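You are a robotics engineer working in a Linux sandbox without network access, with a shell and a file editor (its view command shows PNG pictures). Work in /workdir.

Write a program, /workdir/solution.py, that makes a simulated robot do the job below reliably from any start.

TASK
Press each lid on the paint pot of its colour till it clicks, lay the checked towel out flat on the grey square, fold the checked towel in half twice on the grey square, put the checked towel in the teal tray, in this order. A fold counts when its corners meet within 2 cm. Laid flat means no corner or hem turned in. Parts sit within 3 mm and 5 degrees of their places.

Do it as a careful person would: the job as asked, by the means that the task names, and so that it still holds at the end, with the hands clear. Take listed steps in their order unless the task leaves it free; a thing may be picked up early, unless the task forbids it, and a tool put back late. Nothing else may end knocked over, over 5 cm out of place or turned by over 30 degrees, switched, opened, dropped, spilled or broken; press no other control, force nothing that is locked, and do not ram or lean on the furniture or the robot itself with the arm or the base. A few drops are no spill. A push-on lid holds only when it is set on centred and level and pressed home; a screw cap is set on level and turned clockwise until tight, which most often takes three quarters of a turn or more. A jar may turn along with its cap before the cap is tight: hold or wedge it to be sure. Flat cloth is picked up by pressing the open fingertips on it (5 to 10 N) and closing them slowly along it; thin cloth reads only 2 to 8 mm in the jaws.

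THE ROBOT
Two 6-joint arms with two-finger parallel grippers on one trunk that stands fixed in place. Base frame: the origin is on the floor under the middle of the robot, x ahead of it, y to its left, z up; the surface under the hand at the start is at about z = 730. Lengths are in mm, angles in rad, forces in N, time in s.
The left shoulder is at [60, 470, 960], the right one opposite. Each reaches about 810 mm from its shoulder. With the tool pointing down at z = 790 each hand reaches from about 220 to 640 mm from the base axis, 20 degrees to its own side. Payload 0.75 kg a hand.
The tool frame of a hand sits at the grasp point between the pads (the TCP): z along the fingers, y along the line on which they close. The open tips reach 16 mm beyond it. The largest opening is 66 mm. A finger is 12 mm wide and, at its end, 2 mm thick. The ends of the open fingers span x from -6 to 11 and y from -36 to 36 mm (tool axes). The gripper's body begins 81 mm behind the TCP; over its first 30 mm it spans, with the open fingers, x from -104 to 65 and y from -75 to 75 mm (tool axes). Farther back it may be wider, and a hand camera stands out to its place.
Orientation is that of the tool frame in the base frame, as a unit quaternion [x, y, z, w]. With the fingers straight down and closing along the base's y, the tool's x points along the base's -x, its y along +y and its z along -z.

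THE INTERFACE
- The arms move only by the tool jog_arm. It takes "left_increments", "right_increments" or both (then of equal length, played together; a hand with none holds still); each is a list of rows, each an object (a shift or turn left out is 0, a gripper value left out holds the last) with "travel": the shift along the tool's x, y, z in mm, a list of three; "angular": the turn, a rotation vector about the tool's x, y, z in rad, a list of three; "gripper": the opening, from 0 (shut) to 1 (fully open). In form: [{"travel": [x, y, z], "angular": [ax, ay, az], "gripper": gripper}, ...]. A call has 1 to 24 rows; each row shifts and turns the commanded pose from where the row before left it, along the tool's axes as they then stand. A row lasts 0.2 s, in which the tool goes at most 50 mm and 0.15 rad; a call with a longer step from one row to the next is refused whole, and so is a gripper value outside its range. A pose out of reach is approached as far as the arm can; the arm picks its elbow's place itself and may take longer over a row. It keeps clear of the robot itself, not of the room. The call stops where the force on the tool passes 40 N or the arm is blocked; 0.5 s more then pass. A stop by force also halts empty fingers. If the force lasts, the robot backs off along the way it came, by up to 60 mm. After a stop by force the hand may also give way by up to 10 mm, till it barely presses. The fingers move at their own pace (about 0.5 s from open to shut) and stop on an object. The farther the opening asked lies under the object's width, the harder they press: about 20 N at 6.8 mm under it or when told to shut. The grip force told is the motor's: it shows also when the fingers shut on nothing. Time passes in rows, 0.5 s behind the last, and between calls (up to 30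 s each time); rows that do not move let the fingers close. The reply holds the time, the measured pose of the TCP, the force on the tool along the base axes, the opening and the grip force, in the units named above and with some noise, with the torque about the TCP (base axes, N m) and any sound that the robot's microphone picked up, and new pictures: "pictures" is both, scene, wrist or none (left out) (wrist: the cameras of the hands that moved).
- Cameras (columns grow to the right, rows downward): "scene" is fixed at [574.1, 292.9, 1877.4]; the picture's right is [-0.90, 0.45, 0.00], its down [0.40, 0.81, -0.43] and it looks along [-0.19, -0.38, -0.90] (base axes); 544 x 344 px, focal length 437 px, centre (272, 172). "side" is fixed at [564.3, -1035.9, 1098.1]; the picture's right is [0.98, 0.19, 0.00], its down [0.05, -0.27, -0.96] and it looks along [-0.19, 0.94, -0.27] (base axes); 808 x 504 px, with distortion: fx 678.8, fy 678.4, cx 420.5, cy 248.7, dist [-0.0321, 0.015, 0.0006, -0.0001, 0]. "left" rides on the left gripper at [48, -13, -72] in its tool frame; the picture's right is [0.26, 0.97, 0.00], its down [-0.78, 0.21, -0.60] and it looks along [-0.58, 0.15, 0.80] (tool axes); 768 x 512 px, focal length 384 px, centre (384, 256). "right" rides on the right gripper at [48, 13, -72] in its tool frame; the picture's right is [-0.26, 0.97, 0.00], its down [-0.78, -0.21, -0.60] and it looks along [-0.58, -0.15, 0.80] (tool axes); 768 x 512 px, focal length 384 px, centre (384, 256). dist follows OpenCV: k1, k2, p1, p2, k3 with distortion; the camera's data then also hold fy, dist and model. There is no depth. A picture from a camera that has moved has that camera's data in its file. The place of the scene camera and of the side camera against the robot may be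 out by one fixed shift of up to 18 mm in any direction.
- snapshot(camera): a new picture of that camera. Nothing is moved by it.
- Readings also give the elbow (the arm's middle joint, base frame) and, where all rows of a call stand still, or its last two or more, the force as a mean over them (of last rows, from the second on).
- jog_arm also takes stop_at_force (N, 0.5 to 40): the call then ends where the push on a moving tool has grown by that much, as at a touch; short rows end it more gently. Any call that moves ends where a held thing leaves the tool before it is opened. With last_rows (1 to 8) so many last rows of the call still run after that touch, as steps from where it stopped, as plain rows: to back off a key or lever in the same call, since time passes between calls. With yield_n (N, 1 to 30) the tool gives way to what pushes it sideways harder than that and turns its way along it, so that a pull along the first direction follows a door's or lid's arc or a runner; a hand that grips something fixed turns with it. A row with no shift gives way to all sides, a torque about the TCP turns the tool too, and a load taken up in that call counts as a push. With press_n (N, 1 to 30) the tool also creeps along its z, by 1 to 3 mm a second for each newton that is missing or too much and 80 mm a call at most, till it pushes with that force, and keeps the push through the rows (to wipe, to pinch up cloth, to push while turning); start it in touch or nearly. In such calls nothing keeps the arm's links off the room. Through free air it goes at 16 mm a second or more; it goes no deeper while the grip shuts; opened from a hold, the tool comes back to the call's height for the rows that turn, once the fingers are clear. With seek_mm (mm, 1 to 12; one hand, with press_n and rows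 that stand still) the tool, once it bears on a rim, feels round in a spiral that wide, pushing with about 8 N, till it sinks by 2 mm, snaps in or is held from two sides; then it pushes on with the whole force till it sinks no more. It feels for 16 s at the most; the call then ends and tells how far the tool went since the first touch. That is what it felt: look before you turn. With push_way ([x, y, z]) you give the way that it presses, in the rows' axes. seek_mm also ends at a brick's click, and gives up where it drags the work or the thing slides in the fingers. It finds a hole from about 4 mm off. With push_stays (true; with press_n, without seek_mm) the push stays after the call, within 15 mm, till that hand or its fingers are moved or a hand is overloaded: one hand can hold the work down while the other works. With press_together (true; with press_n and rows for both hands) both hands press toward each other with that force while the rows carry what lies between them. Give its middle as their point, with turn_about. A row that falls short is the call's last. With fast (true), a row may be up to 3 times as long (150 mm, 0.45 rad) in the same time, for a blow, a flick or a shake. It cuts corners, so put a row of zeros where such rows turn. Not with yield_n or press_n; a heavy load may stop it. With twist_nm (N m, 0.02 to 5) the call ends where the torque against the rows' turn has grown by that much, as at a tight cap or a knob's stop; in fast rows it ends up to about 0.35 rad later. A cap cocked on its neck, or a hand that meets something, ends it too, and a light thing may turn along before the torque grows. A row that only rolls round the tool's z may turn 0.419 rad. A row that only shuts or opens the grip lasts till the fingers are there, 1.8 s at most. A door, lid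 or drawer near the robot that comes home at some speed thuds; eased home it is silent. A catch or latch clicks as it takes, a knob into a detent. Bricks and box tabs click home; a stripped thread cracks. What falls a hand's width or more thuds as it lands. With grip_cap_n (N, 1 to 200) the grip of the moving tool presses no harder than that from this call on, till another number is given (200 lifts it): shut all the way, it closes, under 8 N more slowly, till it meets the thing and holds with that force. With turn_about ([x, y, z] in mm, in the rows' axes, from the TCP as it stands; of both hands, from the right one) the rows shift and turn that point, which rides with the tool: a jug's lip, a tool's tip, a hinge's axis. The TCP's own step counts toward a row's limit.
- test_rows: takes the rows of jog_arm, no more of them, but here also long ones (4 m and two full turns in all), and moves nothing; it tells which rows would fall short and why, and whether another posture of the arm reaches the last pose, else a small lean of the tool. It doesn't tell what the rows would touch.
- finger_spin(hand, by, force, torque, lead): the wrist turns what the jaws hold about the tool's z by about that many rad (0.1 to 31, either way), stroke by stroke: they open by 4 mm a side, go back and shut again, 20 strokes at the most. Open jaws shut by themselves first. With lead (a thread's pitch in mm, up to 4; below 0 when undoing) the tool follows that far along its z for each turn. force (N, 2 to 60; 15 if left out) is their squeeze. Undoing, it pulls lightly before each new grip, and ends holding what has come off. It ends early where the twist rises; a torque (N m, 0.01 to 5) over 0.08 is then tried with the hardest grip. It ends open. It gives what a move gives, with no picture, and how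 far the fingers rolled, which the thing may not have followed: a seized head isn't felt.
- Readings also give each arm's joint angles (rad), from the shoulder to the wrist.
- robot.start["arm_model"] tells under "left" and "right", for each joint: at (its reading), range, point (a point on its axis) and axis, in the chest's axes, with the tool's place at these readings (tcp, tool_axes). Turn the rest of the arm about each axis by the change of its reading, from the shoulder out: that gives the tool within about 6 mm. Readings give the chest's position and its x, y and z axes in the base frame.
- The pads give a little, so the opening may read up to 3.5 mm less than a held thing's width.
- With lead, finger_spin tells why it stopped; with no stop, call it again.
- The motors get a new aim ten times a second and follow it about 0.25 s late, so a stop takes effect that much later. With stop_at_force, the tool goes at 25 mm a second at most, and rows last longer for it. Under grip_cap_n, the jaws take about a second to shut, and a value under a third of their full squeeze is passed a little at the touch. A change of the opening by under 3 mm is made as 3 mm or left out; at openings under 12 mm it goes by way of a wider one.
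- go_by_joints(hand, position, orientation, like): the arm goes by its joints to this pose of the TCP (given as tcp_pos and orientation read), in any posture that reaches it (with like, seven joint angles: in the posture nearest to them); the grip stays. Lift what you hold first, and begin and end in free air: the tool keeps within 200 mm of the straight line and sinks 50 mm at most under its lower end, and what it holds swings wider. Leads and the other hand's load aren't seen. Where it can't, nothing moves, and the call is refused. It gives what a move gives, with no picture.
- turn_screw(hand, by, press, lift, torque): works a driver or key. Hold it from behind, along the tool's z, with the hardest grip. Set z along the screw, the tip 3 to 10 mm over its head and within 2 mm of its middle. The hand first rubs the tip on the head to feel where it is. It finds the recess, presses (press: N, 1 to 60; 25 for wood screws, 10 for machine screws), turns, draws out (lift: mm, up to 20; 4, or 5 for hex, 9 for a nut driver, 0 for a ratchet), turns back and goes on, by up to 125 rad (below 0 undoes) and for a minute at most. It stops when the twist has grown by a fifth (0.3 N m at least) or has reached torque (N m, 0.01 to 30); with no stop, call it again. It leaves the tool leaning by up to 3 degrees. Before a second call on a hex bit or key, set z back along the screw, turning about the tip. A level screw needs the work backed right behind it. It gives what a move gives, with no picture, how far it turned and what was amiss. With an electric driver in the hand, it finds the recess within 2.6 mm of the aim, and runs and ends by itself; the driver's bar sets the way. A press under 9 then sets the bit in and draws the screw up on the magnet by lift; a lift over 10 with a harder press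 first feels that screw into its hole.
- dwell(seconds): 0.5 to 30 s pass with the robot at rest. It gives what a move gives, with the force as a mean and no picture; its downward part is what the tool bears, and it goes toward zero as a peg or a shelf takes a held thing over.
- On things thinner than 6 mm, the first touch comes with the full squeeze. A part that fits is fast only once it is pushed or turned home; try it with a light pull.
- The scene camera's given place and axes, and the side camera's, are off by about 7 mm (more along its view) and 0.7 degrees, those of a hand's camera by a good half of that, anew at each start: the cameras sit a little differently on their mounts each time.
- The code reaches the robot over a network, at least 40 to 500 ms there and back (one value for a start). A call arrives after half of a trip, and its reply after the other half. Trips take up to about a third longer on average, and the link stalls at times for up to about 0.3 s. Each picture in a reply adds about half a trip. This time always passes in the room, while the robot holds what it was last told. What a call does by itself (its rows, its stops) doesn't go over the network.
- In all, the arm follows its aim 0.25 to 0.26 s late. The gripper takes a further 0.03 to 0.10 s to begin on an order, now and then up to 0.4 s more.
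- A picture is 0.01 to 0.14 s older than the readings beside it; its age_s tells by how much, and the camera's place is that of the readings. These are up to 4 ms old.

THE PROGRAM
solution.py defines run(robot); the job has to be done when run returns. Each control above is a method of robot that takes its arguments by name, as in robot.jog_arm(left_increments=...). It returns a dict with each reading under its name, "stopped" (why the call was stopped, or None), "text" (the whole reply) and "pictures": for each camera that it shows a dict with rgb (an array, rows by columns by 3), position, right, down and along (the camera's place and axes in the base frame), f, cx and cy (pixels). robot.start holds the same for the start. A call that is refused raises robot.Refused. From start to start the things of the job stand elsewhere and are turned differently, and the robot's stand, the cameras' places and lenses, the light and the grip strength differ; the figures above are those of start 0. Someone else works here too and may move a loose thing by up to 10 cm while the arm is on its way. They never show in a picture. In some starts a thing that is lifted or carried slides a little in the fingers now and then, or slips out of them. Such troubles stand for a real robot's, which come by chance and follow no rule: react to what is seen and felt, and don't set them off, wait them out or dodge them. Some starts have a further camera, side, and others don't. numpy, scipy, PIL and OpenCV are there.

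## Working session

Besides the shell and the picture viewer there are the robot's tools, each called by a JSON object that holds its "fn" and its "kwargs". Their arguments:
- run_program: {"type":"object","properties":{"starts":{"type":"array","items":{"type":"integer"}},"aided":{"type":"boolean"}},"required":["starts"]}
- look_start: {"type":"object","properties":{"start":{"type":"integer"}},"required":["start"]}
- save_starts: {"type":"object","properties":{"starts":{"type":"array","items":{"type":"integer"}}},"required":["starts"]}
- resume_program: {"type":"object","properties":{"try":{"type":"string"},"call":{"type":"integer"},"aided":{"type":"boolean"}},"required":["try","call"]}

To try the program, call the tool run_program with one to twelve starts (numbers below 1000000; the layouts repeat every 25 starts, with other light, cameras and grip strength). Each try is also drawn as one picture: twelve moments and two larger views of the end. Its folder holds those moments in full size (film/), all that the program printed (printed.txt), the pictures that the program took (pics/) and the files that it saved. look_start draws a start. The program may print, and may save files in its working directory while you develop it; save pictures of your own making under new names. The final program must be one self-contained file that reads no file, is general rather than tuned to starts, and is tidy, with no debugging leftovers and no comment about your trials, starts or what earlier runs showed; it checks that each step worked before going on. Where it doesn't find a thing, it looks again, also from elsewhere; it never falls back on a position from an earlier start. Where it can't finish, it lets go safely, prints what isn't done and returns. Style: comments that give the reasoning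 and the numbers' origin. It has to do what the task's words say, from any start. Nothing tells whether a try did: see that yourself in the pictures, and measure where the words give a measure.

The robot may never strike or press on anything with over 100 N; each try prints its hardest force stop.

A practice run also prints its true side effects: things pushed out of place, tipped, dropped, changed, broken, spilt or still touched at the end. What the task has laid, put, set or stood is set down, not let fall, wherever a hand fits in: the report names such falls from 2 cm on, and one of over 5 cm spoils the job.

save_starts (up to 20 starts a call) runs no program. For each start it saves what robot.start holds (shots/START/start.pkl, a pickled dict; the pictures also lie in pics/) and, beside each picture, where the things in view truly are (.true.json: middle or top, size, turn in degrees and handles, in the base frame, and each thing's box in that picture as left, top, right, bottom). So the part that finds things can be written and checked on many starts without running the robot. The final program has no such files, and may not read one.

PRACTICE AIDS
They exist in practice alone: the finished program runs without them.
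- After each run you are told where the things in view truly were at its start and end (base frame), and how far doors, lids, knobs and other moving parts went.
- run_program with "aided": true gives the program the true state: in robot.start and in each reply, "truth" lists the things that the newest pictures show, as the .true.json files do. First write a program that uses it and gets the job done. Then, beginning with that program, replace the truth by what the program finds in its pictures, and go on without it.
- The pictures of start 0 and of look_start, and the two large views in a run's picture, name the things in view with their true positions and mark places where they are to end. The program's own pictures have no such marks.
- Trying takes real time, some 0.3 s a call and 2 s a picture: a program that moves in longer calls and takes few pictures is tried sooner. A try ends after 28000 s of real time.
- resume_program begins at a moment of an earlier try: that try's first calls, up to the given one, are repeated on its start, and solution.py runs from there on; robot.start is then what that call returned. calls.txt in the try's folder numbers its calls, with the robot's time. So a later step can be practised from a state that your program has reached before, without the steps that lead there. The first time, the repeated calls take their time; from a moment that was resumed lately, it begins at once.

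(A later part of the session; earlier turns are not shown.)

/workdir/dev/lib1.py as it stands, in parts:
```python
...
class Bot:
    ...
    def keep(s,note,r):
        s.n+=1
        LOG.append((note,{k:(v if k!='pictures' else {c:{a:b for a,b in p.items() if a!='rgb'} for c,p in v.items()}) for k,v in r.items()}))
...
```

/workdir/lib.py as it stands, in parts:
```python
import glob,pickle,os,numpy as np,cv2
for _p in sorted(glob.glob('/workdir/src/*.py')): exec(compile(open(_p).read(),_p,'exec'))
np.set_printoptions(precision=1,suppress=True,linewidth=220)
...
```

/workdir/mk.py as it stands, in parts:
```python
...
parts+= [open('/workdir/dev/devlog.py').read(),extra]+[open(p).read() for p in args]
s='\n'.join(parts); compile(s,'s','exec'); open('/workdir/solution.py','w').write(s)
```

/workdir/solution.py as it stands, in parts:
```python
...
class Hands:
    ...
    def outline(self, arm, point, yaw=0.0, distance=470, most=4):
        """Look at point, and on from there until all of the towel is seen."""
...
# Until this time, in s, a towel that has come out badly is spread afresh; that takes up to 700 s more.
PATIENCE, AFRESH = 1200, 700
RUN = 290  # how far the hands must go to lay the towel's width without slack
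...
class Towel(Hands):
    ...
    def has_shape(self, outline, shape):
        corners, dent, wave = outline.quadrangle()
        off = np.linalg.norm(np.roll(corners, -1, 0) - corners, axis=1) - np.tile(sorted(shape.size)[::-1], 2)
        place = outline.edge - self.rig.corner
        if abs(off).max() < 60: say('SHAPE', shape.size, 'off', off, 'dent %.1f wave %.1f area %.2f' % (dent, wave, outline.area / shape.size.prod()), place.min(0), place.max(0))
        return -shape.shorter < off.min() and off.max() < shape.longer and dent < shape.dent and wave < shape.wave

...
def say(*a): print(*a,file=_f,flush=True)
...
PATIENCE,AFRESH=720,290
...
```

```bash
cd /workdir; cat src/c_square.py src/d_lidsee.py src/e_lids.py
```

```text
# ---------------------------------------------------------------- the grey square and calibration

def rim_score(image, seen):
    """For each cell, how well the square's rim fits with its near right corner there.

    The square is a little bluer than the counter around it, which is half as bright again.
    The image has cells of 2 mm.
    """
    colour = np.log(cv2.GaussianBlur(image, (0, 0), 1.0) + 5)
    size = (SQUARE / 2).astype(int)
    score = np.zeros(seen.shape)
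    for axis, inward in ((0, 1), (1, 1), (1, -1)):  # the far rim lies in the wall's shadow
        red, green, blue = np.moveaxis(np.roll(colour, 3 * inward, axis) - np.roll(colour, -3 * inward, axis), 2, 0)
        rim = (np.roll(seen, 3, axis) & np.roll(seen, -3, axis)
               & (green > 0.25) & (red - blue > 0.02) & (red - blue < 0.45) & (red - green < 0.25))
        length = size[1 - axis]
        total = ndimage.uniform_filter1d(rim.astype(float), length, 1 - axis, mode="constant",
                                         origin=-(length // 2)) * length
        score += total if inward > 0 else ndimage.shift(total, (0, -size[1]), order=0)
    return cv2.GaussianBlur(score, (0, 0), 1.5)


def find_square(view):
    """The square's near right corner in a picture of the whole counter, or None."""
    low = vec(50, -500)
    score = rim_score(*view.from_above(low, (900, 900), 2.0))
    best = np.unravel_index(np.argmax(score), score.shape)
    return low + 2.0 * np.array(best) if score[best] > 80 else None


def grid_points(view, corner):
    """Points on the square's faint grid lines, and the lines' directions, in pixels."""
    pixels = view.pixels()
    rays = view.rays(pixels)
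    place = view.on_plane(pixels, TABLE) - corner
    usable = view.free & np.all((place > 0) & (place < SQUARE), 2)
    usable &= rays[..., 2] < -0.35 * np.linalg.norm(rays, axis=2)  # too flat a view blurs the lines
    smooth = cv2.GaussianBlur(view.rgb.astype(np.float32), (0, 0), 2) + 3
    blue, level = np.log(smooth[..., 2] / smooth[..., 0]), np.log(smooth.mean(2))
    if usable.sum() < 5000:
        return np.zeros((0, 2)), np.zeros((0, 2))
    sample = usable & (blue >= np.percentile(blue[usable], 70))  # the towel is never the bluer of the two
    usable &= (abs(blue - np.median(blue[sample])) < 0.09) & (abs(level - np.median(level[sample])) < 0.4)
    usable = cv2.erode(cv2.morphologyEx(usable.astype(np.uint8), cv2.MORPH_CLOSE, np.ones((5, 5))),
                       np.ones((11, 11))) > 0
    if usable.sum() < 3000:
        return np.zeros((0, 2)), np.zeros((0, 2))

    # A bright line is a crest: curved down across itself, with no slope at its middle.
    light = cv2.GaussianBlur(np.log(view.rgb.astype(np.float32).mean(2) + 5), (0, 0), 1.3)
    du, dv = (cv2.Sobel(light, -1, *order) / 8 for order in ((1, 0), (0, 1)))
    uu, uv, vv = (cv2.Sobel(d, -1, *order) / 8 for d, order in ((du, (1, 0)), (du, (0, 1)), (dv, (0, 1))))
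    crest = np.maximum(np.hypot((uu - vv) / 2, uv) - (uu + vv) / 2, 0)
    angle = 0.5 * np.arctan2(cv2.GaussianBlur(-uv * crest, (0, 0), 2.5),
                             cv2.GaussianBlur((vv - uu) / 2 * crest, (0, 0), 2.5))
    nu, nv = np.cos(angle), np.sin(angle)
    bend = -(uu * nu * nu + 2 * uv * nu * nv + vv * nv * nv)
    offset = (du * nu + dv * nv) / np.maximum(bend, 1e-9)
    on_line = usable & (bend > 3.7 * np.median(abs(uu[usable]))) & (abs(offset) < 0.6)  # 2.5 times the grain
    _, labels, stats, _ = cv2.connectedComponentsWithStats(on_line.astype(np.uint8))
    on_line &= (stats[:, 2:4].max(1) >= 10)[labels]
    normal = np.column_stack([nu[on_line], nv[on_line]])
    points = pixels[on_line] + offset[on_line, None] * normal
    every = max(1, len(points) // 1500)
    return points[::every], (normal[:, ::-1] * (-1, 1))[::every]


def grid_pose(view, corner, search):
    """The camera's pose as the grid shows it, or None; with search, from a guess that is degrees off.

    The grid repeats, so the position is the one nearest to the view's own.
    """
    points, along = grid_points(view, corner)
    if len(points) < 300:
        return None

    def spread(rays, spin):  # where rays meet the table, per mm of the camera's height
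        rays = rays @ turn(spin).T
        return rays[:, :2] / -rays[:, 2:]

    rays, still = view.rays(points), np.zeros(3)
    height = view.position[2] - TABLE
    way = spread(view.rays(points + along), still) - spread(rays, still)
    which = np.arange(len(points)), (abs(way[:, 0]) > abs(way[:, 1])).astype(int)  # the coordinate a line fixes
    if min(np.bincount(which[1], minlength=2)) < 80:
        return None
    pixel = height * np.linalg.norm(spread(view.rays(points + along[:, ::-1] * (1, -1)), still)
                                    - spread(rays, still), axis=1)
    guess = np.r_[still, height, view.position[:2] - corner - GRID_START]
    if search:
        # The right turn and height make the lines periodic, wherever they lie.
        best, heights, fixed = 0.0, height + np.arange(-16, 17, max(2.0, 0.02 * height)), which[1][::4]
        angles = np.radians(np.arange(-10.5, 11, 1.5))
        for spin in np.stack(np.meshgrid(angles, angles, angles), -1).reshape(-1, 3):
            lines = spread(rays[::4], spin)[np.arange(len(fixed)), fixed]
            waves = np.exp((2j * np.pi / GRID * np.outer(heights, lines)).astype(np.complex64))
            sums = np.column_stack([waves[:, fixed == k].sum(1) for k in (0, 1)])
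            strength = abs(sums).sum(1)
            if strength.max() > best:
                best, k = strength.max(), strength.argmax()
                guess = np.r_[spin, heights[k], -np.angle(sums[k]) * GRID / (2 * np.pi)]

    def misses(x):
        return wrap((spread(rays, x[:3]) * x[3] + x[4:])[which], GRID) / pixel

    for tolerance in (4.0, 1.5, 0.6):
        guess = least_squares(misses, guess, loss="cauchy", f_scale=tolerance, x_scale=[0.01] * 3 + [1] * 3).x
    if np.mean(abs(misses(guess)) < 1) < 0.75:
        return None
    xy = view.position[:2] + wrap(guess[4:] + corner + GRID_START - view.position[:2], GRID)
    return at(xy, TABLE + guess[3]), turn(guess[:3]) @ view.axes


def count_squares(view, corner):
    """How many mm of whole grid squares a view's position is out by, told by the square's rim; or None."""
    low = corner - 160
    score = ndimage.maximum_filter(rim_score(*view.from_above(low, corner + SQUARE + 160, 2.0)), 5)
    steps = [vec(i, j) * GRID for i in range(-2, 3) for j in range(-2, 3)]
    scores = [score[tuple(((corner + s - low) / 2).round().astype(int))] for s in steps]
    second, best = np.argsort(scores)[-2:]
    return steps[best] if scores[best] > scores[second] + 12 else None


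def calibrate(rig):
    """Find the square, then both arms' errors from their cameras' views of its grid.

    The poses differ in stretch, height, lean and roll, so that each joint's error shows by itself.
    """
    rig.corner = find_square(View(rig.robot.start["pictures"]["scene"]))
    if rig.corner is None:
        rig.move({rig.left: rig.left.reaching(vec(300, 470, 1050))})
        rig.corner = find_square(rig.overview())
    rig.scene_corner = rig.corner
    if rig.corner is None:
        rig.corner = find_square(rig.look(rig.left))
    if rig.corner is None:
        raise Unfinished("the grey square is not to be seen")
    tours = {  # from the square's corner: x, y, height; then yaw and extra lean
        rig.left: [(110, 200, 250, -90, 0), (220, 140, 70, -40, 15), (300, 300, 80, -130, 0),
                   (110, 250, 70, 20, 0), (150, 400, 260, -20, -20)],
        rig.right: [(90, -60, 230, 80, 0), (120, 50, 110, 10, 0), (230, 20, 140, 140, 0),
                    (110, -170, 280, 75, 20), (200, -160, 190, 95, 0)]}
    for arm, tour in tours.items():
        for x, y, height, yaw, lean in tour + tour[:3]:
            if len(arm.sightings) == len(tour):
                break
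            tip = at(rig.corner + (x, y), TABLE + height)
            rig.move({arm: (tip, tool(yaw, arm.lean_for(tip) + lean, arm.bearing(tip)))}, width=OPEN)
            view = rig.look(arm)
            found = grid_pose(view, rig.corner, search=len(arm.sightings) < 3)
            if found is None:
                continue
            if not arm.sightings:
                view.position, view.axes = found
                slip = count_squares(view, rig.corner)
                if slip is None:
                    continue
                found = view.position - at(slip, 0), view.axes
                if arm is rig.left:  # this arm tells better than the scene camera where the square is
                    moved = (arm.camera(view.reading)[0] - found[0])[:2]
                    rig.corner, found = rig.corner + moved, (found[0] + at(moved, 0), found[1])
            arm.calibrate(view.reading, *found)
            say('cal', arm.name, rig.corner, np.degrees(arm.error[:9]), arm.error[9:], 'pred', view.position - found[0], np.degrees(rotvec(view.axes @ found[1].T)))
        if len(arm.sightings) < 3:
            raise Unfinished("the %s hand's camera does not make out the square's grid" % arm.name)


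# ---------------------------------------------------------------- seeing lids and pots

LID_RADIUS, LID_HEIGHT = 17.0, 11.0
RIM_RADIUS, RIM_Z, POT_PITCH = 13.5, 771.0, 54.0  # the middle of a pot's white rim; the pots' spacing
# Hue, and the least chroma as a share of white, in the order in which the pots stand.
# Glare pales a lid but keeps both. Wood has the orange's hue with a chroma of 0.3.
PAINTS = {"blue": (221, 0.17), "yellow": (49, 0.22), "purple": (265, 0.13), "orange": (23, 0.38)}


def circle(count):
    angles = np.linspace(0, 360, count, endpoint=False)
    return np.column_stack([*heading(angles), 0 * angles])


def hue_chroma(rgb, white):
    hsv = cv2.cvtColor(np.atleast_3d(rgb / white).astype(np.float32), cv2.COLOR_RGB2HSV)
    return hsv[..., 0], hsv[..., 1] * hsv[..., 2]


def paint_strength(view, colour):
    """Each pixel's chroma where it has this paint's hue; 1 is the least that a lid has."""
    hue, chroma = hue_chroma(cv2.GaussianBlur(view.rgb.astype(np.float32), (0, 0), 0.8), view.white)
    own_hue, least = PAINTS[colour]
    return chroma / least * np.clip((17 - abs(wrap(hue - own_hue))) / 6, 0, 1)


def fit_lid(view, colour, top, up=UP, loose=np.eye(3)[:2]):
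    """Refine a lid's top centre on its outline, moving it along the loose directions only.

    Also gives the share of the outline that was found.
    """
    strength = np.sqrt(paint_strength(view, colour) + 0.5)  # the root lets a dim side count like a bright top
    outward = circle(72) @ turn(np.cross(UP, up)).T
    for reach in (7.0, 4.0, 2.0, 1.5):
        rim = top + LID_RADIUS * outward
        # Where the side faces the camera, the outline is the lid's lower edge.
        rim -= LID_HEIGHT * np.outer(np.sum(outward * (view.position - rim), 1) > 0, up)
        steps = np.arange(-reach - 1, reach + 1.01, 0.125)
        probes = rim[:, None] + steps[:, None] * outward[:, None]
        profile, free = view.sample(strength, probes), view.sample(view.free, probes) > 0.99
        drop = (profile[:, :-16] - profile[:, 16:] + profile[:, 4:-12] - profile[:, 12:-4]) / 2
        drop *= free[:, :-16] & free[:, 16:]
        best = drop.argmax(1)
        found = (drop.max(1) > 0.15) & (best > 0) & (best < drop.shape[1] - 1)
        if found.sum() < 10:
            return top, 0.0
        rays = (rim - view.position)[found]
        # How far the outline moves outward for a shift of the lid.
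        gain = outward[found] - np.outer(np.sum(outward[found] * rays, 1) / (rays @ up), up)
        gain, offset = gain @ loose.T, steps[best[found] + 8]
        shift = least_squares(lambda x: np.r_[gain @ x - offset, 0.1 * x], np.zeros(len(loose)),
                              loss="cauchy", f_scale=reach / 3).x
        top = top + shift @ loose
    return top, np.sum(abs(gain @ shift - offset) < 1.2) / len(outward)


def find_lid(view, colour, area, pot):
    """The top centre of the lid of this colour on the counter, between the area's corners; or None."""
    cells = view.cells(*area, 2.0, TABLE + LID_HEIGHT)
    mask = (view.sample(paint_strength(view, colour), cells) > 1) & (view.sample(view.free, cells) > 0.99)
    labels, count = ndimage.label(mask)
    best, best_share = None, 0.3  # the towel may hide more than half of a lid
    for k in 1 + np.flatnonzero(np.bincount(labels.ravel(), minlength=count + 1)[1:] > 60):
        top = cells[labels == k].mean(0)
        if pot is not None and min(norm(view.on_plane(view.project(top), z) - pot[:2]) for z in (750, 760, 770)) < 18:
            continue
        top, share = fit_lid(view, colour, top)
        if share > best_share:
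            best, best_share = top, share
    return best


def rim_likeness(view, centres):
    """How much of a white rim, brighter than what lies inside and outside it, shows around each centre."""
    pale = np.log((view.rgb / view.white).min(2) + 0.1).astype(np.float32)
    free = view.free.astype(np.float32)
    inside, outside = 0.0, 0.0
    for way in circle(24):
        inner, rim, outer = (view.sample(pale, centres + (RIM_RADIUS + d) * way) for d in (-2.3, 0, 2.3))
        seen = (view.sample(free, centres + RIM_RADIUS * way) > 0.99) / 24
        inside = inside + seen * np.clip((rim - inner) / 0.4, -0.5, 1)
        outside = outside + seen * np.clip((rim - outer) / 0.15, -0.5, 1)
    return np.sqrt(np.maximum(inside, 0) * np.maximum(outside, 0))


def find_pots(view, area):
    """The rim centres of the open pots between the area's corners, by the colour of their paint."""
    centres = view.cells(*area, 1.0, RIM_Z)
    score = rim_likeness(view, centres)
    pots = {}
    for peak in centres[(score == ndimage.maximum_filter(score, 25)) & (score > 0.55)]:
        paint = view.sample(view.rgb, peak + 6 * circle(12)).mean(1, keepdims=True)
        hue, chroma = (value.item() for value in hue_chroma(paint, view.white))
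        near = view.cells(peak - 1.5, peak + 1.5, 0.1, RIM_Z)
        fine = ndimage.gaussian_filter(rim_likeness(view, near), 3)
        for colour, (own_hue, least) in PAINTS.items():
            if abs(wrap(hue - own_hue)) < 14 and chroma > least / 2:
                pots[colour] = near[np.unravel_index(fine.argmax(), fine.shape)]
    return pots

# ---------------------------------------------------------------- putting the lids on

SEATED = RIM_Z + 4.5  # the top of a lid that is home
LENS = vec(48, 0, -88)  # the hand camera from the fingertips, in tool axes
# Where the right hand looks for lids and pots: x and y from the square's corner, height, yaw.
LOOKOUTS = [(230, -230, 300, -80), (230, -370, 300, -80), (120, -300, 280, 0), (280, -300, 280, 0),
            (230, -80, 300, -80), (280, -100, 280, 0), (100, -330, 200, -40), (280, -400, 200, 60)]


class Lids:
    """The right hand puts the four lids on."""

    def __init__(self, rig, towel):
        self.rig, self.arm, self.towel = rig, rig.right, towel
        self.area = rig.corner + (-25, -490), rig.corner + (WALL, 30)  # the counter right of the square
        self.lids, self.pots, self.closed = {}, {}, []
        self.source = None  # the hand's pose where it took the lid that it holds

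    def run(self):
        for colour in PAINTS:
            for _ in range(6):
                if self.fetch(colour) and self.set_on(colour):
                    break
                self.let_go()
            else:
                raise Unfinished("the %s lid is not on its pot" % colour)
            self.closed.append(colour)

    def look(self):
        view = self.rig.look(self.arm)
        self.pots.update(find_pots(view, self.area))
        return view

    def survey(self, colour):
        """Look around until this colour's lid and pot are both known."""
        for x, y, height, yaw in LOOKOUTS:
            if colour in self.lids and colour in self.pots:
                break
            self.rig.travel(self.arm, *self.arm.reaching(at(self.rig.corner + (x, y), TABLE + height), yaw))
            view = self.look()
            for other in PAINTS:
                top = None if other in self.closed else find_lid(view, other, self.area, self.pots.get(other))
                if top is not None:
                    self.lids[other] = top
        say('survey', self.lids, self.pots)
        return colour in self.lids and colour in self.pots

    def grasp_axes(self, top, pot, clutter=lambda yaw: 0.0):
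        """The most upright hand that has room at a lid and reaches its pot; both tips stay level."""
        tip, options = at(top, TABLE + 4), []
        needed = self.arm.lean_for(pot, stretch=EASY_STRETCH)
        for off in range(-165, 166, 15):
            yaw = self.arm.bearing(top) + off
            for lean in range(-35, 36, 7):
                hull = tip + HULL @ tool(yaw, lean).T
                bumps = sum(norm(point[:2] - other[:2]) < 40 for point in hull[hull[:, 2] < SEATED + 8]
                            for other in self.pots.values())
                cost = abs(off) / 15 + 2 * abs(lean) + 4 * max(0, needed - abs(lean)) + clutter(yaw) + 100 * bumps
                options.append((cost, tool(yaw, lean)))
        return self.rig.best_axes(self.arm, tip, options)

    def surroundings(self, view, colour, top):
        """A cost for each yaw of what lies where the fingers would come down, and whether the towel is in the way."""
        cells = view.cells(top - 70, top + 70, 1.0, TABLE + 5)
        rgb, seen = view.sample(view.rgb, cells), view.sample(view.free, cells) > 0.99
        own = view.sample(paint_strength(view, colour), cells) > 0.3
        own = ndimage.binary_dilation(own & (np.linalg.norm(cells - top, axis=2) < 30), iterations=4)
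        things = (hue_chroma(rgb, view.white)[1] > 0.14) & seen & ~own
        cloth = ndimage.binary_opening(stripes_in(rgb, view.white) & seen & ~own, iterations=2)
        things[0, 0] = cloth[0, 0] = True  # so that a distance is defined on a bare counter too
        # White cloth reaches up to 20 mm past the last stripe.
        to_things, to_cloth = ndimage.distance_transform_edt(~things), ndimage.distance_transform_edt(~cloth) - 20

        def gap(distance, yaw):
            return min(distance[tuple((70 + side * 26 * across(heading(yaw))).astype(int))] for side in (-1, 1))

        def clutter(yaw):
            return 4 * max(0.0, 20 - min(gap(to_things, yaw), gap(to_cloth, yaw)))

        face = top + np.concatenate([radius * circle(24) for radius in (7, 11, 14)])
        hidden = np.mean(view.sample(paint_strength(view, colour), face) < 0.6) > 0.06
        return clutter, hidden or max(gap(to_cloth, yaw) for yaw in range(0, 180, 15)) < 5

    def fetch(self, colour):
        """Pick a lid up, looking once more from just above it: things get moved."""
        rig, arm = self.rig, self.arm
        if not self.survey(colour):
            self.towel.take_to_square()  # it may hide the lid
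            return False
        top = self.lids.pop(colour)
        axes = self.grasp_axes(top, self.pots[colour])
        for attempt in range(3):
            rig.travel(arm, at(top, TABLE + 4) - 48 * axes[:, 2], axes, width=50)
            view = self.look()
            found = find_lid(view, colour, (top[:2] - 120, top[:2] + 120), self.pots[colour])
            say('lid', colour, top, found)
            if found is None:
                return False
            moved, top = norm(found - top), found
            if moved > 15:
                axes = self.grasp_axes(top, self.pots[colour])
                continue
            clutter, covered = self.surroundings(view, colour, top)
            if covered and self.towel.take_to_square():
                return False
            better = self.grasp_axes(top, self.pots[colour], clutter)
            if attempt == 2 or norm(rotvec(axes.T @ better)) < 0.1:
                break
            axes = better
        else:
            return False
        grasp = at(top, TABLE + 3.5 + 6 * abs(axes[2, 0]))  # a leaning tip's corner lies lower
        for back in (20, 9, 0):
            if rig.move({arm: (grasp - back * axes[:, 2], axes)}, step=10, stop_at_force=14)["stopped"]:
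                return False
        rig.grip([arm], 0, grip_cap_n=200)
        tip, axes = arm.pose()
        # The lid's top centre and its upward axis, in tool axes; the jaws centre it along y.
        self.held, self.held_up = axes.T @ (top - tip) * (1, 0, 1), axes.T @ UP
        self.source = tip, axes
        return self.holding()

    def holding(self):
        return abs(self.arm.width - 2 * LID_RADIUS + 1) < 2.5 and self.arm.squeeze > 5

    def let_go(self):
        """After a failure: a lid still in the fingers goes back where it lay."""
        rig, arm = self.rig, self.arm
        if self.source is not None and self.holding():
            tip, axes = self.source
            rig.travel(arm, tip - 45 * axes[:, 2], axes)
            rig.move({arm: (tip, axes)}, step=8, stop_at_force=10)
        rig.grip([arm], 50)

    def above_pot(self, colour):
        """Take the lid to where its pot shows past it; gives the rim's centre and the hand's axes, or None."""
        rig, arm = self.rig, self.arm
        for _ in range(4):
            pot = self.pots.pop(colour)
            options = []
            for off in range(-165, 166, 15):  # turned about the upright only, the lid stays level
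                axes = turn(UP * np.radians(arm.bearing(pot) + off + 90 - bearing(self.source[1][:2, 1])))
                axes = axes @ self.source[1]
                options.append((abs(off) / 15, axes @ turn(np.cross(self.held_up, axes.T @ UP))))
            axes = rig.best_axes(arm, at(pot, SEATED - 7), options)
            # The pot goes on the camera's line of sight that passes just outside the held lid.
            lens, sight = axes @ LENS, axes @ (vec(14, 0, 40) - LENS)
            tip = pot - lens + sight * (40 + lens[2]) / sight[2]
            rig.travel(arm, tip, axes, height=SEATED + 40, step=35)
            view = self.look()
            if not self.holding():
                self.pots.setdefault(colour, pot)
                return None
            if colour in self.pots and norm(self.pots[colour] - pot) < 12:
                # A lid may have slid in the fingers on the way.
                level = np.array([np.cross(view.hand_axes[:, 1], view.hand_axes @ self.held_up)])
                top, share = fit_lid(view, colour, view.tip + view.hand_axes @ self.held,
                                     view.hand_axes @ self.held_up, level)
                say('pot', pot, self.pots[colour], 'held', self.held, view.hand_axes.T @ (top - view.tip), share)
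                if share > 0.25:
                    self.held = view.hand_axes.T @ (top - view.tip)
                return self.pots[colour], axes
            if colour not in self.pots:  # the pots have been moved: search for them with an empty hand
                self.pots.clear()
                return None
        return None

    def set_on(self, colour):
        """Lower the lid over the rim, press till it clicks, let go and look."""
        rig, arm = self.rig, self.arm
        snaps = rig.snaps
        for _ in range(3):
            found = self.above_pot(colour)
            if found is None:
                return False
            pot, axes = found
            home = at(pot, SEATED) - axes @ self.held
            rig.move({arm: (home + 26 * UP, axes)}, step=10)
            for height in (17, 11, 8):  # the lid's edge meets the rim 6 mm over home
                rig.move({arm: (home + height * UP + at(arm.tip - home, 0) * 0.3, axes)}, step=6)
            rig.move({arm: (home - 6 * UP + at(arm.tip - home, 0) * 0.3, axes)}, step=2.5, stop_at_force=6)
            say('touch', arm.tip - home)
            if abs(arm.tip[2] - home[2]) < 3.5 or rig.snaps > snaps:
                break
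        else:
            return False  # it kept landing on the rim
        self.press(snaps, (7, 12, 17))
        rig.move({arm: (arm.tip + 2 * UP, axes)})
        rig.grip([arm], 46)
        for attempt in range(3):
            rig.move({arm: (at(pot, SEATED) - 42 * axes[:, 2], axes)}, step=20, width=46)
            view = self.look()
            top, share = fit_lid(view, colour, at(pot, SEATED))
            say('on pot', top - pot, share, rig.snaps - snaps)
            if colour in find_pots(view, (pot[:2] - 30, pot[:2] + 30)) or share < 0.5 or norm((top - pot)[:2]) > 12:
                return False
            if rig.snaps > snaps:
                return True
            if attempt < 2:  # it slid in the fingers before it clicked: press on its top
                rig.move({arm: (top + 12 * UP, axes)}, step=10, width=10)
                rig.move({arm: (top - 10 * UP, axes)}, step=3, stop_at_force=5)
                self.press(snaps, (10, 16, 22, 28))
        return False

    def press(self, snaps, forces):
        """Press by steps, since a large step overshoots, and no harder than the click needs."""
        for force in forces:
            if self.rig.snaps == snaps:
                self.rig.press(self.arm, [{}] * 6, force)
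```

```bash
cd /workdir; cat src/f_clothsee.py src/f_clothsee2.py src/f_tray.py
```

```text
# ---------------------------------------------------------------- seeing the towel

TOWEL = vec(275.0, 395.0)
CLOTH_Z = TABLE + 2  # the top of one layer
CELL = 1.5  # of the towel's map


def stripes_in(rgb, white):
    """The towel's red checks: more red than green, but as much blue as green, unlike wood or paint."""
    red, green, blue = np.moveaxis(np.log((rgb + 2) / white), -1, 0)
    return (red - green > 0.1) & (abs(green - blue) < 0.3 * (red - green) + 0.06) & (red > -1.5)


def disc(radius):
    size = 2 * int(round(radius / CELL)) + 1
    return cv2.getStructuringElement(cv2.MORPH_ELLIPSE, (size, size))


def morph(mask, operation, radius):
    return cv2.morphologyEx(mask.astype(np.uint8), operation, disc(radius)) > 0


def line_through(points):
    """The line that fits points best, as its normal and its offset."""
    line = cv2.fitLine(points.astype(np.float32), cv2.DIST_L1, 0, 0.01, 0.01).ravel()
    return across(line[:2]), across(line[:2]) @ line[2:]


def crossing(*lines):
    return np.linalg.lstsq(*zip(*lines))[0]


class Tip(namedtuple("Tip", "point inward angle")):
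    """A convex corner of the outline, which may well be just a fold."""

    @property
    def error(self):
        """A rank below that of any corner that the stripes prove; the squarer, the better."""
        return 8 + abs(self.angle - 80) / 15


class Outline:
    """The towel's outline on the counter: what is cloth in all the views that show it."""

    def __init__(self, views, corner, tray):
        self.low, high = corner + (-70, -470), corner + SQUARE + (15, 15)
        self.cells = View.cells(self.low, high, CELL, CLOTH_Z)
        place = self.cells[..., :2] - corner
        self.dark = np.all((place > 5) & (place < SQUARE - 5), 2) | (tray.outside(self.cells) < -10)  # the ground
        self.seen, self.stripes, bare = (np.zeros(self.dark.shape, bool) for _ in range(3))
        self.redness = np.zeros(self.dark.shape)
        for view in views:
            view.classes = view.classes or self.classify(view)
            cloth, stripes, seen, redness = view.classes
            self.redness = np.where(self.seen, self.redness, redness)
            self.seen |= seen
            self.stripes |= stripes
            bare |= seen & ~cloth
        labels, count = ndimage.label(morph(self.seen & ~bare, cv2.MORPH_OPEN, 3))
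        red = np.bincount(labels[self.stripes], minlength=count + 2)[1:]
        self.found = red.max() * CELL ** 2 > 300
        self.mask = ndimage.binary_fill_holes(labels == 1 + red.argmax()) & self.found
        self.area = self.mask.sum() * CELL ** 2
        self.points = self.cells[self.mask][:, :2]
        self.edge = self.trace_edge() if self.found else np.zeros((0, 2))

    def classify(self, view):
        """Which cells a view shows as cloth, as stripe, and at all.

        The towel's white is warmer than the square's grey by 0.2 in log(red / blue), in shadow too,
        and than the tray by more. From the white counter it hardly differs: there the stripes must tell.
        """
        rgb = view.sample(cv2.GaussianBlur(view.rgb.astype(np.float32), (0, 0), 0.7), self.cells) + 2
        rays = self.cells - view.position
        seen = (view.sample(view.free, self.cells) > 0.99) & (-rays[..., 2] > 0.5 * np.linalg.norm(rays, axis=2))
        stripes = morph(stripes_in(rgb, view.white) & seen, cv2.MORPH_OPEN, 1.5)
        checks = morph(stripes, cv2.MORPH_CLOSE, 24)
        between = checks & ~morph(stripes, cv2.MORPH_DILATE, 3) & seen
        if between.sum() < 30:
            return stripes, stripes, seen, 0.0
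        warmth, level = np.log(rgb[..., 0] / rgb[..., 2]), rgb[..., 0]
        warm = (warmth > np.median(warmth[between]) - 0.1) & (level > 0.3 * np.median(level[between]))
        near = morph(checks, cv2.MORPH_DILATE, 45)
        redness = np.log(rgb[..., 0] / rgb[..., 1])
        redness = (redness - np.median(redness[between])) * (stripes_in(rgb, view.white) | self.dark)
        return np.where(self.dark, warm & near, morph(checks, cv2.MORPH_DILATE, 5)) & seen, stripes, seen, redness

    def trace_edge(self):
        """The outline as points 1 mm apart, anticlockwise."""
        contours, _ = cv2.findContours(self.mask.astype(np.uint8), cv2.RETR_EXTERNAL, cv2.CHAIN_APPROX_NONE)
        edge = self.low + CELL * max(contours, key=len)[:, 0, ::-1]
        edge = ndimage.gaussian_filter1d(edge, 1.5, axis=0, mode="wrap")
        length = np.r_[0, np.cumsum(np.linalg.norm(np.diff(edge, axis=0), axis=1))]
        edge = np.column_stack([np.interp(np.arange(0, length[-1]), length, edge[:, k]) for k in (0, 1)])
        return edge if cv2.contourArea(edge.astype(np.float32), True) > 0 else edge[::-1]

    def value(self, image, points):
        index = np.round((np.asarray(points)[..., :2] - self.low) / CELL).astype(int)
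        index = np.clip(index, 0, np.array(image.shape) - 1)
        return image[index[..., 0], index[..., 1]]

    def covers(self, points):
        return self.value(self.mask, points)

    @cached_property
    def checks(self):
        return Checks(self)

    def beyond(self, ignore):
        """A point just past the longest stretch where the towel runs out of the views, or None.

        Stretches near the points to ignore are left out.
        """
        unseen = morph(~self.seen, cv2.MORPH_OPEN, 3)
        border = self.mask & morph(unseen, cv2.MORPH_DILATE, 7)
        for point in ignore:
            border &= np.linalg.norm(self.cells[..., :2] - point[:2], axis=2) > 150
        labels, count = ndimage.label(border)
        if not count:
            return None
        longest = labels == 1 + np.bincount(labels.ravel())[1:].argmax()
        return self.cells[morph(longest, cv2.MORPH_DILATE, 90) & unseen][:, :2].mean(0)

    def tips(self, span=35):
        """The outline's convex corners, where they are in full view."""
        if len(self.edge) < 4 * span:
            return []
        back, ahead = (np.roll(self.edge, k, 0) - self.edge for k in (span, -span))
        first = np.degrees(np.arctan2(ahead[:, 1], ahead[:, 0]))
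        angle = (np.degrees(np.arctan2(back[:, 1], back[:, 0])) - first) % 360
        sharpest = (angle == ndimage.minimum_filter1d(angle, span, mode="wrap")) & (angle < 140)
        clear = morph(self.seen, cv2.MORPH_ERODE, 6)
        return [Tip(self.edge[k], heading(first[k] + angle[k] / 2), angle[k])
                for k in np.flatnonzero(sharpest) if self.value(clear, self.edge[k])]

    def handles(self):
        """The true corners, and the tips that are not among them."""
        corners = self.checks.corners
        return corners + [tip for tip in self.tips() if all(norm(tip.point - corner.point) > 25 for corner in corners)]

    def quadrangle(self):
        """Four lines fitted to the outline: their corners, and how far the outline strays from corners and lines.

        The corners run anticlockwise and begin with a long side.
        """
        corners = cv2.boxPoints(cv2.minAreaRect(self.edge.astype(np.float32))).astype(float)
        if cv2.contourArea(corners.astype(np.float32), True) < 0:
            corners = corners[::-1]
        if norm(corners[1] - corners[0]) < norm(corners[2] - corners[1]):
            corners = np.roll(corners, 1, 0)
        sides = np.roll(corners, -1, 0) - corners
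        nearest = np.argmin([(self.edge - c) @ across(unit(side)) for c, side in zip(corners, sides)], 0)
        lines, wave = [], 0.0
        for k, (corner, side) in enumerate(zip(corners, sides)):
            share = (self.edge - corner) @ side / (side @ side)
            points = self.edge[(nearest == k) & (abs(share - 0.5) < 0.5 - 25 / norm(side))]
            if len(points) < 10:
                return corners, np.inf, np.inf
            lines.append(line_through(points))
            wave = max(wave, abs(points @ lines[-1][0] - lines[-1][1]).max())
        corners = np.array([crossing(lines[k - 1], lines[k]) for k in range(4)])
        return corners, max(self.dent(corner) for corner in corners), wave

    def dent(self, corner):
        return np.linalg.norm(self.edge - corner, axis=1).min()

    def bent_corners(self):
        """Of a towel that is spread out: where a corner should be by the hems next to it, the way inward, and its dent.

        A flat corner falls short of that place by under 10 mm, one that is turned in by 13 or more.
        """
        corners, bent = self.quadrangle()[0], []
        for k, corner in enumerate(corners):
            ways = [unit(corners[other] - corner) for other in (k - 1, k - 3)]
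            hems = [self.edge[(abs((self.edge - corner) @ way - 85) < 40) & (abs((self.edge - corner) @ across(way)) < 30)]
                    for way in ways]
            point = crossing(*map(line_through, hems)) if min(map(len, hems)) > 10 else corner
            if self.dent(point) > 11:
                bent.append((point, unit(sum(ways)), self.dent(point)))
        return bent
# ---------------------------------------------------------------- reading the towel's checks

PITCH = 39.5
# How far the stripes run on past their last crossing, at the one end or the other. At the short hems this
# differs from the long ones: so the stripes tell a corner from a fold, and a corner's two hems apart.
AT_SHORT_HEM, AT_LONG_HEM = vec(7.2, 34), vec(14.7, 24.5)
BOTH_MARGINS = vec(AT_SHORT_HEM.sum(), AT_LONG_HEM.sum())


class Corner(namedtuple("Corner", "point along side hem error")):
    """A true corner of the towel, with the directions of its long and its short hem.

    hem holds a point for each stripe as far as the long hem lies open; error is by how much the margins are off.
    """

    @property
    def inward(self):
        return unit(self.along + self.side)


class Checks:
    """The crossings of the stripes in a map of the towel, and what they tell of its top layer."""

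    def __init__(self, outline):
        self.outline = outline
        # log(red / green) is 0 for the white, 0.16 for a stripe and 0.9 for a crossing, in sun and shadow alike.
        redness = ndimage.gaussian_filter(outline.redness * morph(outline.mask, cv2.MORPH_DILATE, 4), 0.7)
        self.stripes = redness > 0.08
        labels, count = ndimage.label(redness > 0.45)
        large = 1 + np.flatnonzero(np.bincount(labels.ravel(), minlength=count + 1)[1:] * CELL ** 2 > 20)
        self.points = outline.low + CELL * np.reshape(ndimage.center_of_mass(redness, labels, large), (-1, 2))
        self.links = [[other for other in self.points if self.linked(point, other)] for point in self.points]

    def linked(self, first, second):
        """Whether a stripe, straight or a little bowed, joins two crossings."""
        step, share = second - first, np.linspace(0.15, 0.85, 15)[:, None]
        return 22 < norm(step) < 48 and any(
            self.outline.value(self.stripes, first + share * (step + bow * (1 - share) * across(step))).all()
            for bow in (0, -0.3, 0.3))

    def nearest(self, point):
        return np.linalg.norm(self.points - point, axis=1).argmin()

    def row(self, point, way):
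        """The crossings from point on along one stripe."""
        row = [point]
        while len(row) < 10:
            ahead = [other for other in self.links[self.nearest(row[-1])] if unit(other - row[-1]) @ way > 0.93]
            if not ahead:
                break
            way = unit(ahead[0] - row[-1])
            row.append(ahead[0])
        return np.array(row)

    def margin(self, point, way):
        """How far the stripe runs on from a crossing; very far if its end is hidden."""
        path = point + np.outer(np.arange(0, 46, 0.5), way)
        band = self.outline.value(self.stripes, path[:, None] + np.outer((-2, 0, 2), across(way))).any(1)
        end = np.r_[band, False].argmin() / 2
        return end if self.outline.value(self.outline.seen, point + (end + 4) * way) else 99.0

    def hem(self, point, along, side):
        """The ends of the stripes along a long hem, as far as these go on ending alike."""
        row = self.row(point, along)
        ways = [-side] + [across(unit(step)) * np.sign(along @ across(side)) for step in np.diff(row, axis=0)]
        margins = np.array([self.margin(*pair) for pair in zip(row, ways)])
        count = 1 + np.flatnonzero(abs(margins - margins[0]) < 7).max()
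        return (row + margins[0] * np.array(ways))[:count]

    @cached_property
    def corners(self):
        """The true corners that lie open on the counter, the surest first."""
        found = []
        for point, links in zip(self.points, self.links):
            for first, second in permutations(links, 2):
                along, side = unit(first - point), unit(second - point)
                if abs(along @ side) > 0.35:
                    continue
                short, long = (vec(self.margin(point, -way), self.margin(other, -way))
                               for way, other in ((along, second), (side, first)))
                error = sum(abs(margins[:, None] - true).mean(0).min()
                            for margins, true in ((short, AT_SHORT_HEM), (long, AT_LONG_HEM)))
                tip = point - short.mean() * along - long.mean() * side
                outside = [tip + length * a - 12 * b for a, b in permutations((along, side)) for length in (0, 15, 30)]
                if error < 7 and not self.outline.covers(outside).any():
                    found.append(Corner(tip, along, side, self.hem(point, along, side), error))
        found.sort(key=lambda corner: corner.error - 9 * (len(corner.hem) > 7))  # a short hem has only 7 stripes
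        return [corner for k, corner in enumerate(found)
                if all(norm(corner.point - other.point) > 25 for other in found[:k])]

    def on_top(self, corner):
        """Whether a corner's long hem is seen to run on over other cloth."""
        return self.outline.covers(corner.hem - 14 * corner.side).any()

    def whole_hems(self):
        """The long hems that lie open from corner to corner, each as its right and its left end."""
        hems = []
        for corner in self.corners:
            if len(corner.hem) >= 9:
                way = unit(corner.hem[-1] - corner.hem[-3])
                end = corner.hem[-1] + way * (TOWEL[1] - norm(corner.hem[0] - corner.point) - PITCH * (len(corner.hem) - 1))
                ends = [other for other in self.corners + [tip for tip in self.outline.tips() if tip.angle > 55]
                        if norm(other.point - end) < 22]
                if ends and all(norm(corner.point - other.point) > 25 for hem in hems for other in hem):
                    hems.append(sorted((corner, ends[0]), key=lambda tip: tip.point[1]))
        return hems

    def diagonals(self):
        """If all four corners show: the shorter and the longer diagonal, each as its right and its left end."""
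        ends = self.corners + [end for hem in self.whole_hems() for end in hem if not isinstance(end, Corner)]
        if len(ends) != 4:
            return []
        middle = np.mean([end.point for end in ends], 0)
        ends.sort(key=lambda end: bearing(end.point - middle))
        return sorted((sorted(ends[k::2], key=lambda end: end.point[1]) for k in (0, 1)),
                      key=lambda pair: norm(pair[1].point - pair[0].point))

    def phase(self, middle, side):
        """How far the flat towel's middle stripe lies to that side of its long middle line, which passes middle."""
        votes = 0.0
        for point in self.points[abs((self.points - middle) @ side) < PITCH / 2]:
            ahead, behind = (self.margin(self.row(point, way)[-1], way) for way in (side, -side))
            votes += (behind - ahead) * (max(ahead, behind) < 32)
        return np.sign(votes) * np.ptp(AT_LONG_HEM) / 2

    def insets(self, middle, way):
        """The flat towel's margins at the short hem that way leads to, and at the long hem to the left of way."""
        ahead = (self.points - middle) @ way  # half the towel's length is a whole number of pitches
        short = min(AT_SHORT_HEM, key=lambda margin: np.median(abs(wrap(ahead + margin, PITCH))))
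        return vec(short, AT_LONG_HEM.mean() - self.phase(middle, across(way)))

    def corner_near(self, point, ways, insets):
        """Where the checks put the top layer's corner, given its hems' ways and margins and a point within half a pitch."""
        offsets = self.points - point
        places = insets + PITCH * np.round((offsets @ ways.T - insets) / PITCH)
        whole = np.flatnonzero(places.min(1) > 10)  # a crossing at the very hem may be cut off, or be of another layer
        chosen = whole[np.linalg.norm(places[whole], axis=1).argsort()[:5]]
        if len(chosen) < 3:
            return point
        ideal, seen = places[chosen] @ ways @ (1, 1j), offsets[chosen] @ (1, 1j)
        spin = ((seen - seen.mean()) * (ideal - ideal.mean()).conj()).sum()
        shift = seen.mean() - np.exp(1j * np.angle(spin)) * ideal.mean()
        return point + (shift.real, shift.imag)

    def evenness(self, ways):
        """1 if the inner crossings lie on one lattice along ways; a flap or a ridge takes it under 0.75."""
        inner = self.points[self.outline.value(morph(self.outline.mask, cv2.MORPH_ERODE, 20), self.points)]
        return abs(np.exp(2j * np.pi * inner @ ways.T / PITCH).mean(0)).min() if len(inner) > 5 else 0.0

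    def off_middle(self, point, side, phase):
        """How far the flat towel at point is to that side of its middle line, if that is within half a pitch."""
        aside, along = np.array([side, across(side)]) @ (self.points - point).T
        offs = wrap(phase - aside, PITCH)[(abs(along) < 45) & (abs(aside) < 100)]
        return np.median(offs) if len(offs) else 0.0
# ---------------------------------------------------------------- seeing the tray

TRAY, TRAY_RIM, TRAY_FLOOR = vec(215.0, 280.0), 25.0, 4.0  # its size, and heights over the counter


class Tray(namedtuple("Tray", "middle way")):
    """The tray's middle, and the direction of its length towards the left."""

    def outside(self, points):
        """How far points lie outside the rim; negative inside it."""
        return np.max(abs((points[..., :2] - self.middle) @ np.array([across(self.way), self.way]).T) - TRAY / 2, -1)


def find_tray(view, corner):
    """The tray, or None; corner is the square's as this view has it.

    The rim's rectangle is placed to take in most teal and least else, so part of the tray may be hidden.
    """
    cell, low = 3.0, corner + (-60, -560)
    rgb, seen = view.from_above(low, corner + (SILL - 20, SQUARE[1]), cell, TABLE + TRAY_RIM - 5)  # the sill hides more
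    hue, chroma = hue_chroma(rgb, view.white)
    teal = (abs(wrap(hue - 190)) < 16) & (chroma > 0.3 * (rgb / view.white).max(2)) & seen
    votes = (teal - 0.5 * (seen & ~teal)).astype(np.float32)
    offsets = cell * (np.indices((121, 121)).transpose(1, 2, 0) - 60)
    best = 0.25 * TRAY.prod() / cell ** 2, None
    for angle in range(0, 180, 2):
        way = heading(angle)
        inside = (abs(offsets @ way) < TRAY[1] / 2) & (abs(offsets @ across(way)) < TRAY[0] / 2)
        score = cv2.filter2D(votes, -1, inside.astype(np.float32), borderType=cv2.BORDER_CONSTANT)
        if score.max() > best[0]:
            best = score.max(), Tray(low + cell * vec(*np.unravel_index(score.argmax(), score.shape)), way)
    return best[1]
```

```bash
cd /workdir; for d in runs/083_start* runs/080_start*; do awk -v d=${d#runs/} '/TOWEL step[23]/{t=$0; sub(/.*TOWEL /,"",t); sub(/\]\].*/,"",t)} /^PAIRS step[23]/{p=$0} /^LAG/{print d, $0, "|", p, "|", t}' $d/log.txt; done | cut -c1-190 | head -70
cat > strip.py <<'E'
"""Concatenate src/ without the development hooks, and check the result."""
import ast,glob,re,sys,builtins
out=[]
for p in sorted(glob.glob('/workdir/src/*.py')):
    lines=open(p).read().strip('\n').split('\n'); keep=[]
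    for k,l in enumerate(lines):
        s=l.strip()
        if re.match(r'(say|trace|debug|debug_view|truth_towel|save_state)\(',s) or re.match(r'if .*: say\(',s): continue
        if s=='place = outline.edge - self.rig.corner' and ': say(' in lines[k+1]: continue
        keep.append(l)
    out.append('\n'.join(keep))
text='\n\n\n'.join(out)+'\n'
for a in sys.argv[1:]:
    text,n=re.subn(r'(?m)^PATIENCE, AFRESH = .*$','PATIENCE, AFRESH = '+a.replace(',',', '),text); assert n==1
tree=ast.parse(text)
top=set(dir(builtins))
for n in tree.body:
    if isinstance(n,(ast.FunctionDef,ast.ClassDef)): top.add(n.name)
    elif isinstance(n,(ast.Import,ast.ImportFrom)): top|={a.asname or a.name for a in n.names}
    else: top|={x.id for x in ast.walk(n) if isinstance(x,ast.Name) and isinstance(x.ctx,ast.Store)}
loads={x.id for x in ast.walk(tree) if isinstance(x,ast.Name) and isinstance(x.ctx,ast.Load)}
attrs={x.attr for x in ast.walk(tree) if isinstance(x,ast.Attribute) and isinstance(x.ctx,ast.Load)}
print('unused globals',sorted(top-set(dir(builtins))-loads))
print('unused attrs',sorted({x.attr for x in ast.walk(tree) if isinstance(x,ast.Attribute) and isinstance(x.ctx,ast.Store)}-attrs))
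funcs=[n for n in tree.body if isinstance(n,ast.FunctionDef)]+[m for n in tree.body if isinstance(n,ast.ClassDef) for m in n.body if isinstance(m,ast.FunctionDef)]
for f in funcs:
    st={x.id for x in ast.walk(f) if isinstance(x,ast.Name) and isinstance(x.ctx,ast.Store)}|{x.arg for x in ast.walk(f) if isinstance(x,ast.arg)}|{x.name for x in ast.walk(f) if isinstance(x,(ast.FunctionDef,ast.ExceptHandler)) and x is not f}
    ld={x.id for x in ast.walk(f) if isinstance(x,ast.Name) and isinstance(x.ctx,ast.Load)}
    if ld-st-top: print('UNDEFINED',f.name,ld-st-top)
    if st-ld-{'_','self',None}: print('unused',f.name,st-ld-{'_','self',None})
    if f.name not in loads|attrs and f.name not in('run','__init__'): print('uncalled',f.name)
print('long',[(k+1,len(l)) for k,l in enumerate(text.split('\n')) if len(l)>125]); print(text.count('\n'),'lines')
open('/workdir/solution.py','w').write(text)
E
python3 strip.py
```

```text
083_start150 LAG [11.2  5.6] False 0 | PAIRS step2 [26, 9, 29, 8, 27, 17] | step2 [[174, 37, 22], [176, 19, 3], [184, 20, 3], [192, 25, 2
083_start150 LAG [6.5 8.8] False 1 | PAIRS step2 [17, 9, 25, 7, 19, 16] | step2 [[174, 22, 18], [178, 13, 3], [185, 15, 3], [193, 19, 2
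083_start150 LAG [4.  8.4] False 2 | PAIRS step2 [17, 9, 26, 7, 21, 16] | step2 [[176, 17, 19], [180, 8, 4], [187, 9, 3], [196, 12, 2
083_start151 LAG [ 6.6 -1.9] False 0 | PAIRS step2 [8, 7, 15, 8, 13, 8] | step2 [[180, 28, 1], [178, 31, 9], [182, 26, 14], [183, 33, 15
083_start151 LAG [-2.6 12.5] True 1 | PAIRS step3 [6, 20, 22, 9, 9, 18] | step3 [[449, -233, 5], [448, -233, 11], [449, -242, 7], [460, -238, 24
083_start152 LAG [30.6 -4.8] False 0 | PAIRS step2 [15, 32, 32, 12, 16, 24] | step2 [[166, 26, 1], [181, 30, 1], [180, 19, 7], [182, 50, 15
083_start152 LAG [16.8 -2.7] False 1 | PAIRS step2 [13, 22, 22, 11, 12, 16] | step2 [[171, 20, 1], [184, 25, 1], [182, 14, 3], [183, 33, 15
083_start152 LAG [15.4 -3.4] False 2 | PAIRS step2 [13, 19, 19, 11, 13, 13] | step2 [[175, 15, 1], [188, 19, 1], [186, 8, 4], [187, 25, 13
083_start152 LAG [13.5 -3.9] False 3 | PAIRS step2 [14, 19, 20, 11, 14, 15] | step2 [[176, 13, 1], [190, 17, 1], [188, 6, 4], [188, 22, 15
083_start152 LAG [11.4 -4.8] True 1 | PAIRS step3 [13, 18, 24, 10, 19, 18] | step3 [[425, -177, 8], [438, -175, 5], [444, -182, 10], [443, -166, 20
083_start153 LAG [13.8 18.6] False 0 | PAIRS step2 [7, 16, 21, 28, 22, 27] | step2 [[168, 25, 1], [174, 29, 1], [160, 6, 10], [151, 20, 13
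083_start153 LAG [-2.4 15.9] False 1 | PAIRS step2 [8, 23, 27, 24, 19, 32] | step2 [[174, 14, 1], [182, 16, 2], [168, -4, 2], [158, 5, 21
083_start153 LAG [ 6.4 15.3] False 2 | PAIRS step2 [8, 25, 27, 23, 18, 32] | step2 [[144, 35, 1], [152, 37, 1], [138, 18, 2], [129, 29, 23
083_start153 LAG [ 3.5 12.5] False 3 | PAIRS step2 [8, 20, 24, 23, 18, 29] | step2 [[150, 26, 1], [158, 28, 1], [146, 8, 2], [139, 16, 20
083_start155 LAG [5.3 3.1] False 0 | PAIRS step2 [19, 4, 19, 24, 16, 24] | step2 [[167, 35, 17], [153, 36, 4], [176, 28, 5], [177, 30, 1
083_start155 LAG [1.2 2.1] True 1 | PAIRS step3 [20, 9, 21, 27, 17, 26] | step3 [[453, -252, 22], [441, -241, 10], [463, -257, 9], [466, -249, 5
083_start158 LAG [ 8.5 -0.8] False 0 | PAIRS step2 [18, 9, 20, 5, 15, 6] | step2 [[183, 29, 16], [181, 18, 1], [184, 22, 2], [175, 18, 1
083_start158 LAG [2.8 2.8] True 1 | PAIRS step3 [12, 11, 14, 10, 16, 11] | step3 [[443, -256, 17], [448, -260, 6], [456, -253, 8], [446, -249, 5
083_start164 LAG [6.1 2.9] False 0 | PAIRS step2 [3, 10, 12, 7, 5, 11] | step2 [[175, 38, 2], [177, 40, 3], [172, 35, 6], [172, 43, 13
083_start164 LAG [ 5.2 -3.9] True 1 | PAIRS step3 [9, 9, 12, 4, 8, 8] | step3 [[418, -212, 9], [426, -216, 10], [423, -218, 12], [428, -211, 17
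083_start167 LAG [31.1  8.6] False 0 | PAIRS step2 [7, 37, 9, 30, 35, 13] | step2 [[180, 31, 2], [179, 38, 1], [169, 60, 19], [171, 27, 1
083_start167 LAG [10.   9.5] False 1 | PAIRS step2 [7, 36, 7, 31, 33, 14] | step2 [[184, 19, 2], [184, 26, 1], [173, 36, 29], [183, 12, 4
083_start167 LAG [9.8 9.1] False 2 | PAIRS step2 [7, 35, 10, 28, 30, 17] | step2 [[188, 13, 2], [187, 20, 1], [178, 27, 27], [189, 3, 3
083_start167 LAG [5.5 9.1] False 3 | PAIRS step2 [6, 35, 15, 25, 25, 20] | step2 [[188, 12, 3], [188, 18, 1], [184, 21, 26], [193, -2, 1
083_start167 LAG [13.1  9. ] False 4 | PAIRS step2 [6, 34, 15, 24, 25, 21] | step2 [[158, 37, 2], [158, 43, 1], [153, 46, 25], [162, 22, 2
083_start168 LAG [21.8 -1.8] False 0 | PAIRS step2 [18, 2, 9, 25, 10, 22] | step2 [[174, 34, 9], [181, 51, 6], [175, 27, 1], [177, 29, 1
083_start168 LAG [11.4  2.4] False 1 | PAIRS step2 [10, 2, 11, 19, 11, 17] | step2 [[175, 29, 6], [181, 34, 13], [179, 19, 1], [181, 20, 2
083_start168 LAG [8.4 3.3] False 2 | PAIRS step2 [11, 3, 10, 17, 9, 15] | step2 [[177, 21, 6], [184, 27, 12], [181, 14, 1], [184, 15, 2
083_start168 LAG [13.2 -1.9] True 1 | PAIRS step3 [18, 9, 15, 13, 10, 11] | step3 [[430, -268, 8], [441, -256, 16], [433, -258, 5], [442, -258, 5
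083_start168 LAG [ 4.9 -0.9] True 2 | PAIRS step3 [14, 11, 13, 12, 7, 8] | step3 [[432, -266, 5], [443, -261, 13], [433, -259, 5], [444, -260, 5
083_start170 LAG [2.7 2.5] False 0 | PAIRS step2 [21, 1, 22, 4, 21, 3] | step2 [[176, 66, 23], [179, 61, 2], [175, 60, 2], [176, 61, 1
083_start170 LAG [ 10.2 -10.3] True 1 | PAIRS step3 [18, 19, 28, 7, 23, 18] | step3 [[426, -184, 19], [422, -196, 6], [422, -203, 5], [404, -196, 5
083_start170 LAG [ 10.3 -14.9] True 2 | PAIRS step3 [10, 18, 19, 3, 11, 20] | step3 [[425, -193, 10], [426, -202, 5], [423, -203, 5], [406, -196, 5
083_start170 LAG [ 10.3 -15. ] True 3 | PAIRS step3 [10, 18, 20, 3, 12, 20] | step3 [[426, -192, 9], [426, -202, 5], [423, -203, 5], [406, -196, 5
083_start173 LAG [7.8 0.8] False 0 | PAIRS step2 [3, 10, 18, 13, 13, 16] | step2 [[172, 30, 1], [174, 33, 2], [170, 28, 14], [169, 38, 17
unused globals ['POT_PITCH']
unused attrs []
uncalled settle
long [(1845, 132), (1850, 126), (1869, 126), (1896, 126), (1908, 126), (1992, 127), (2045, 127), (2051, 126), (2062, 130), (2067, 127), (2202, 129)]
2269 lines
```

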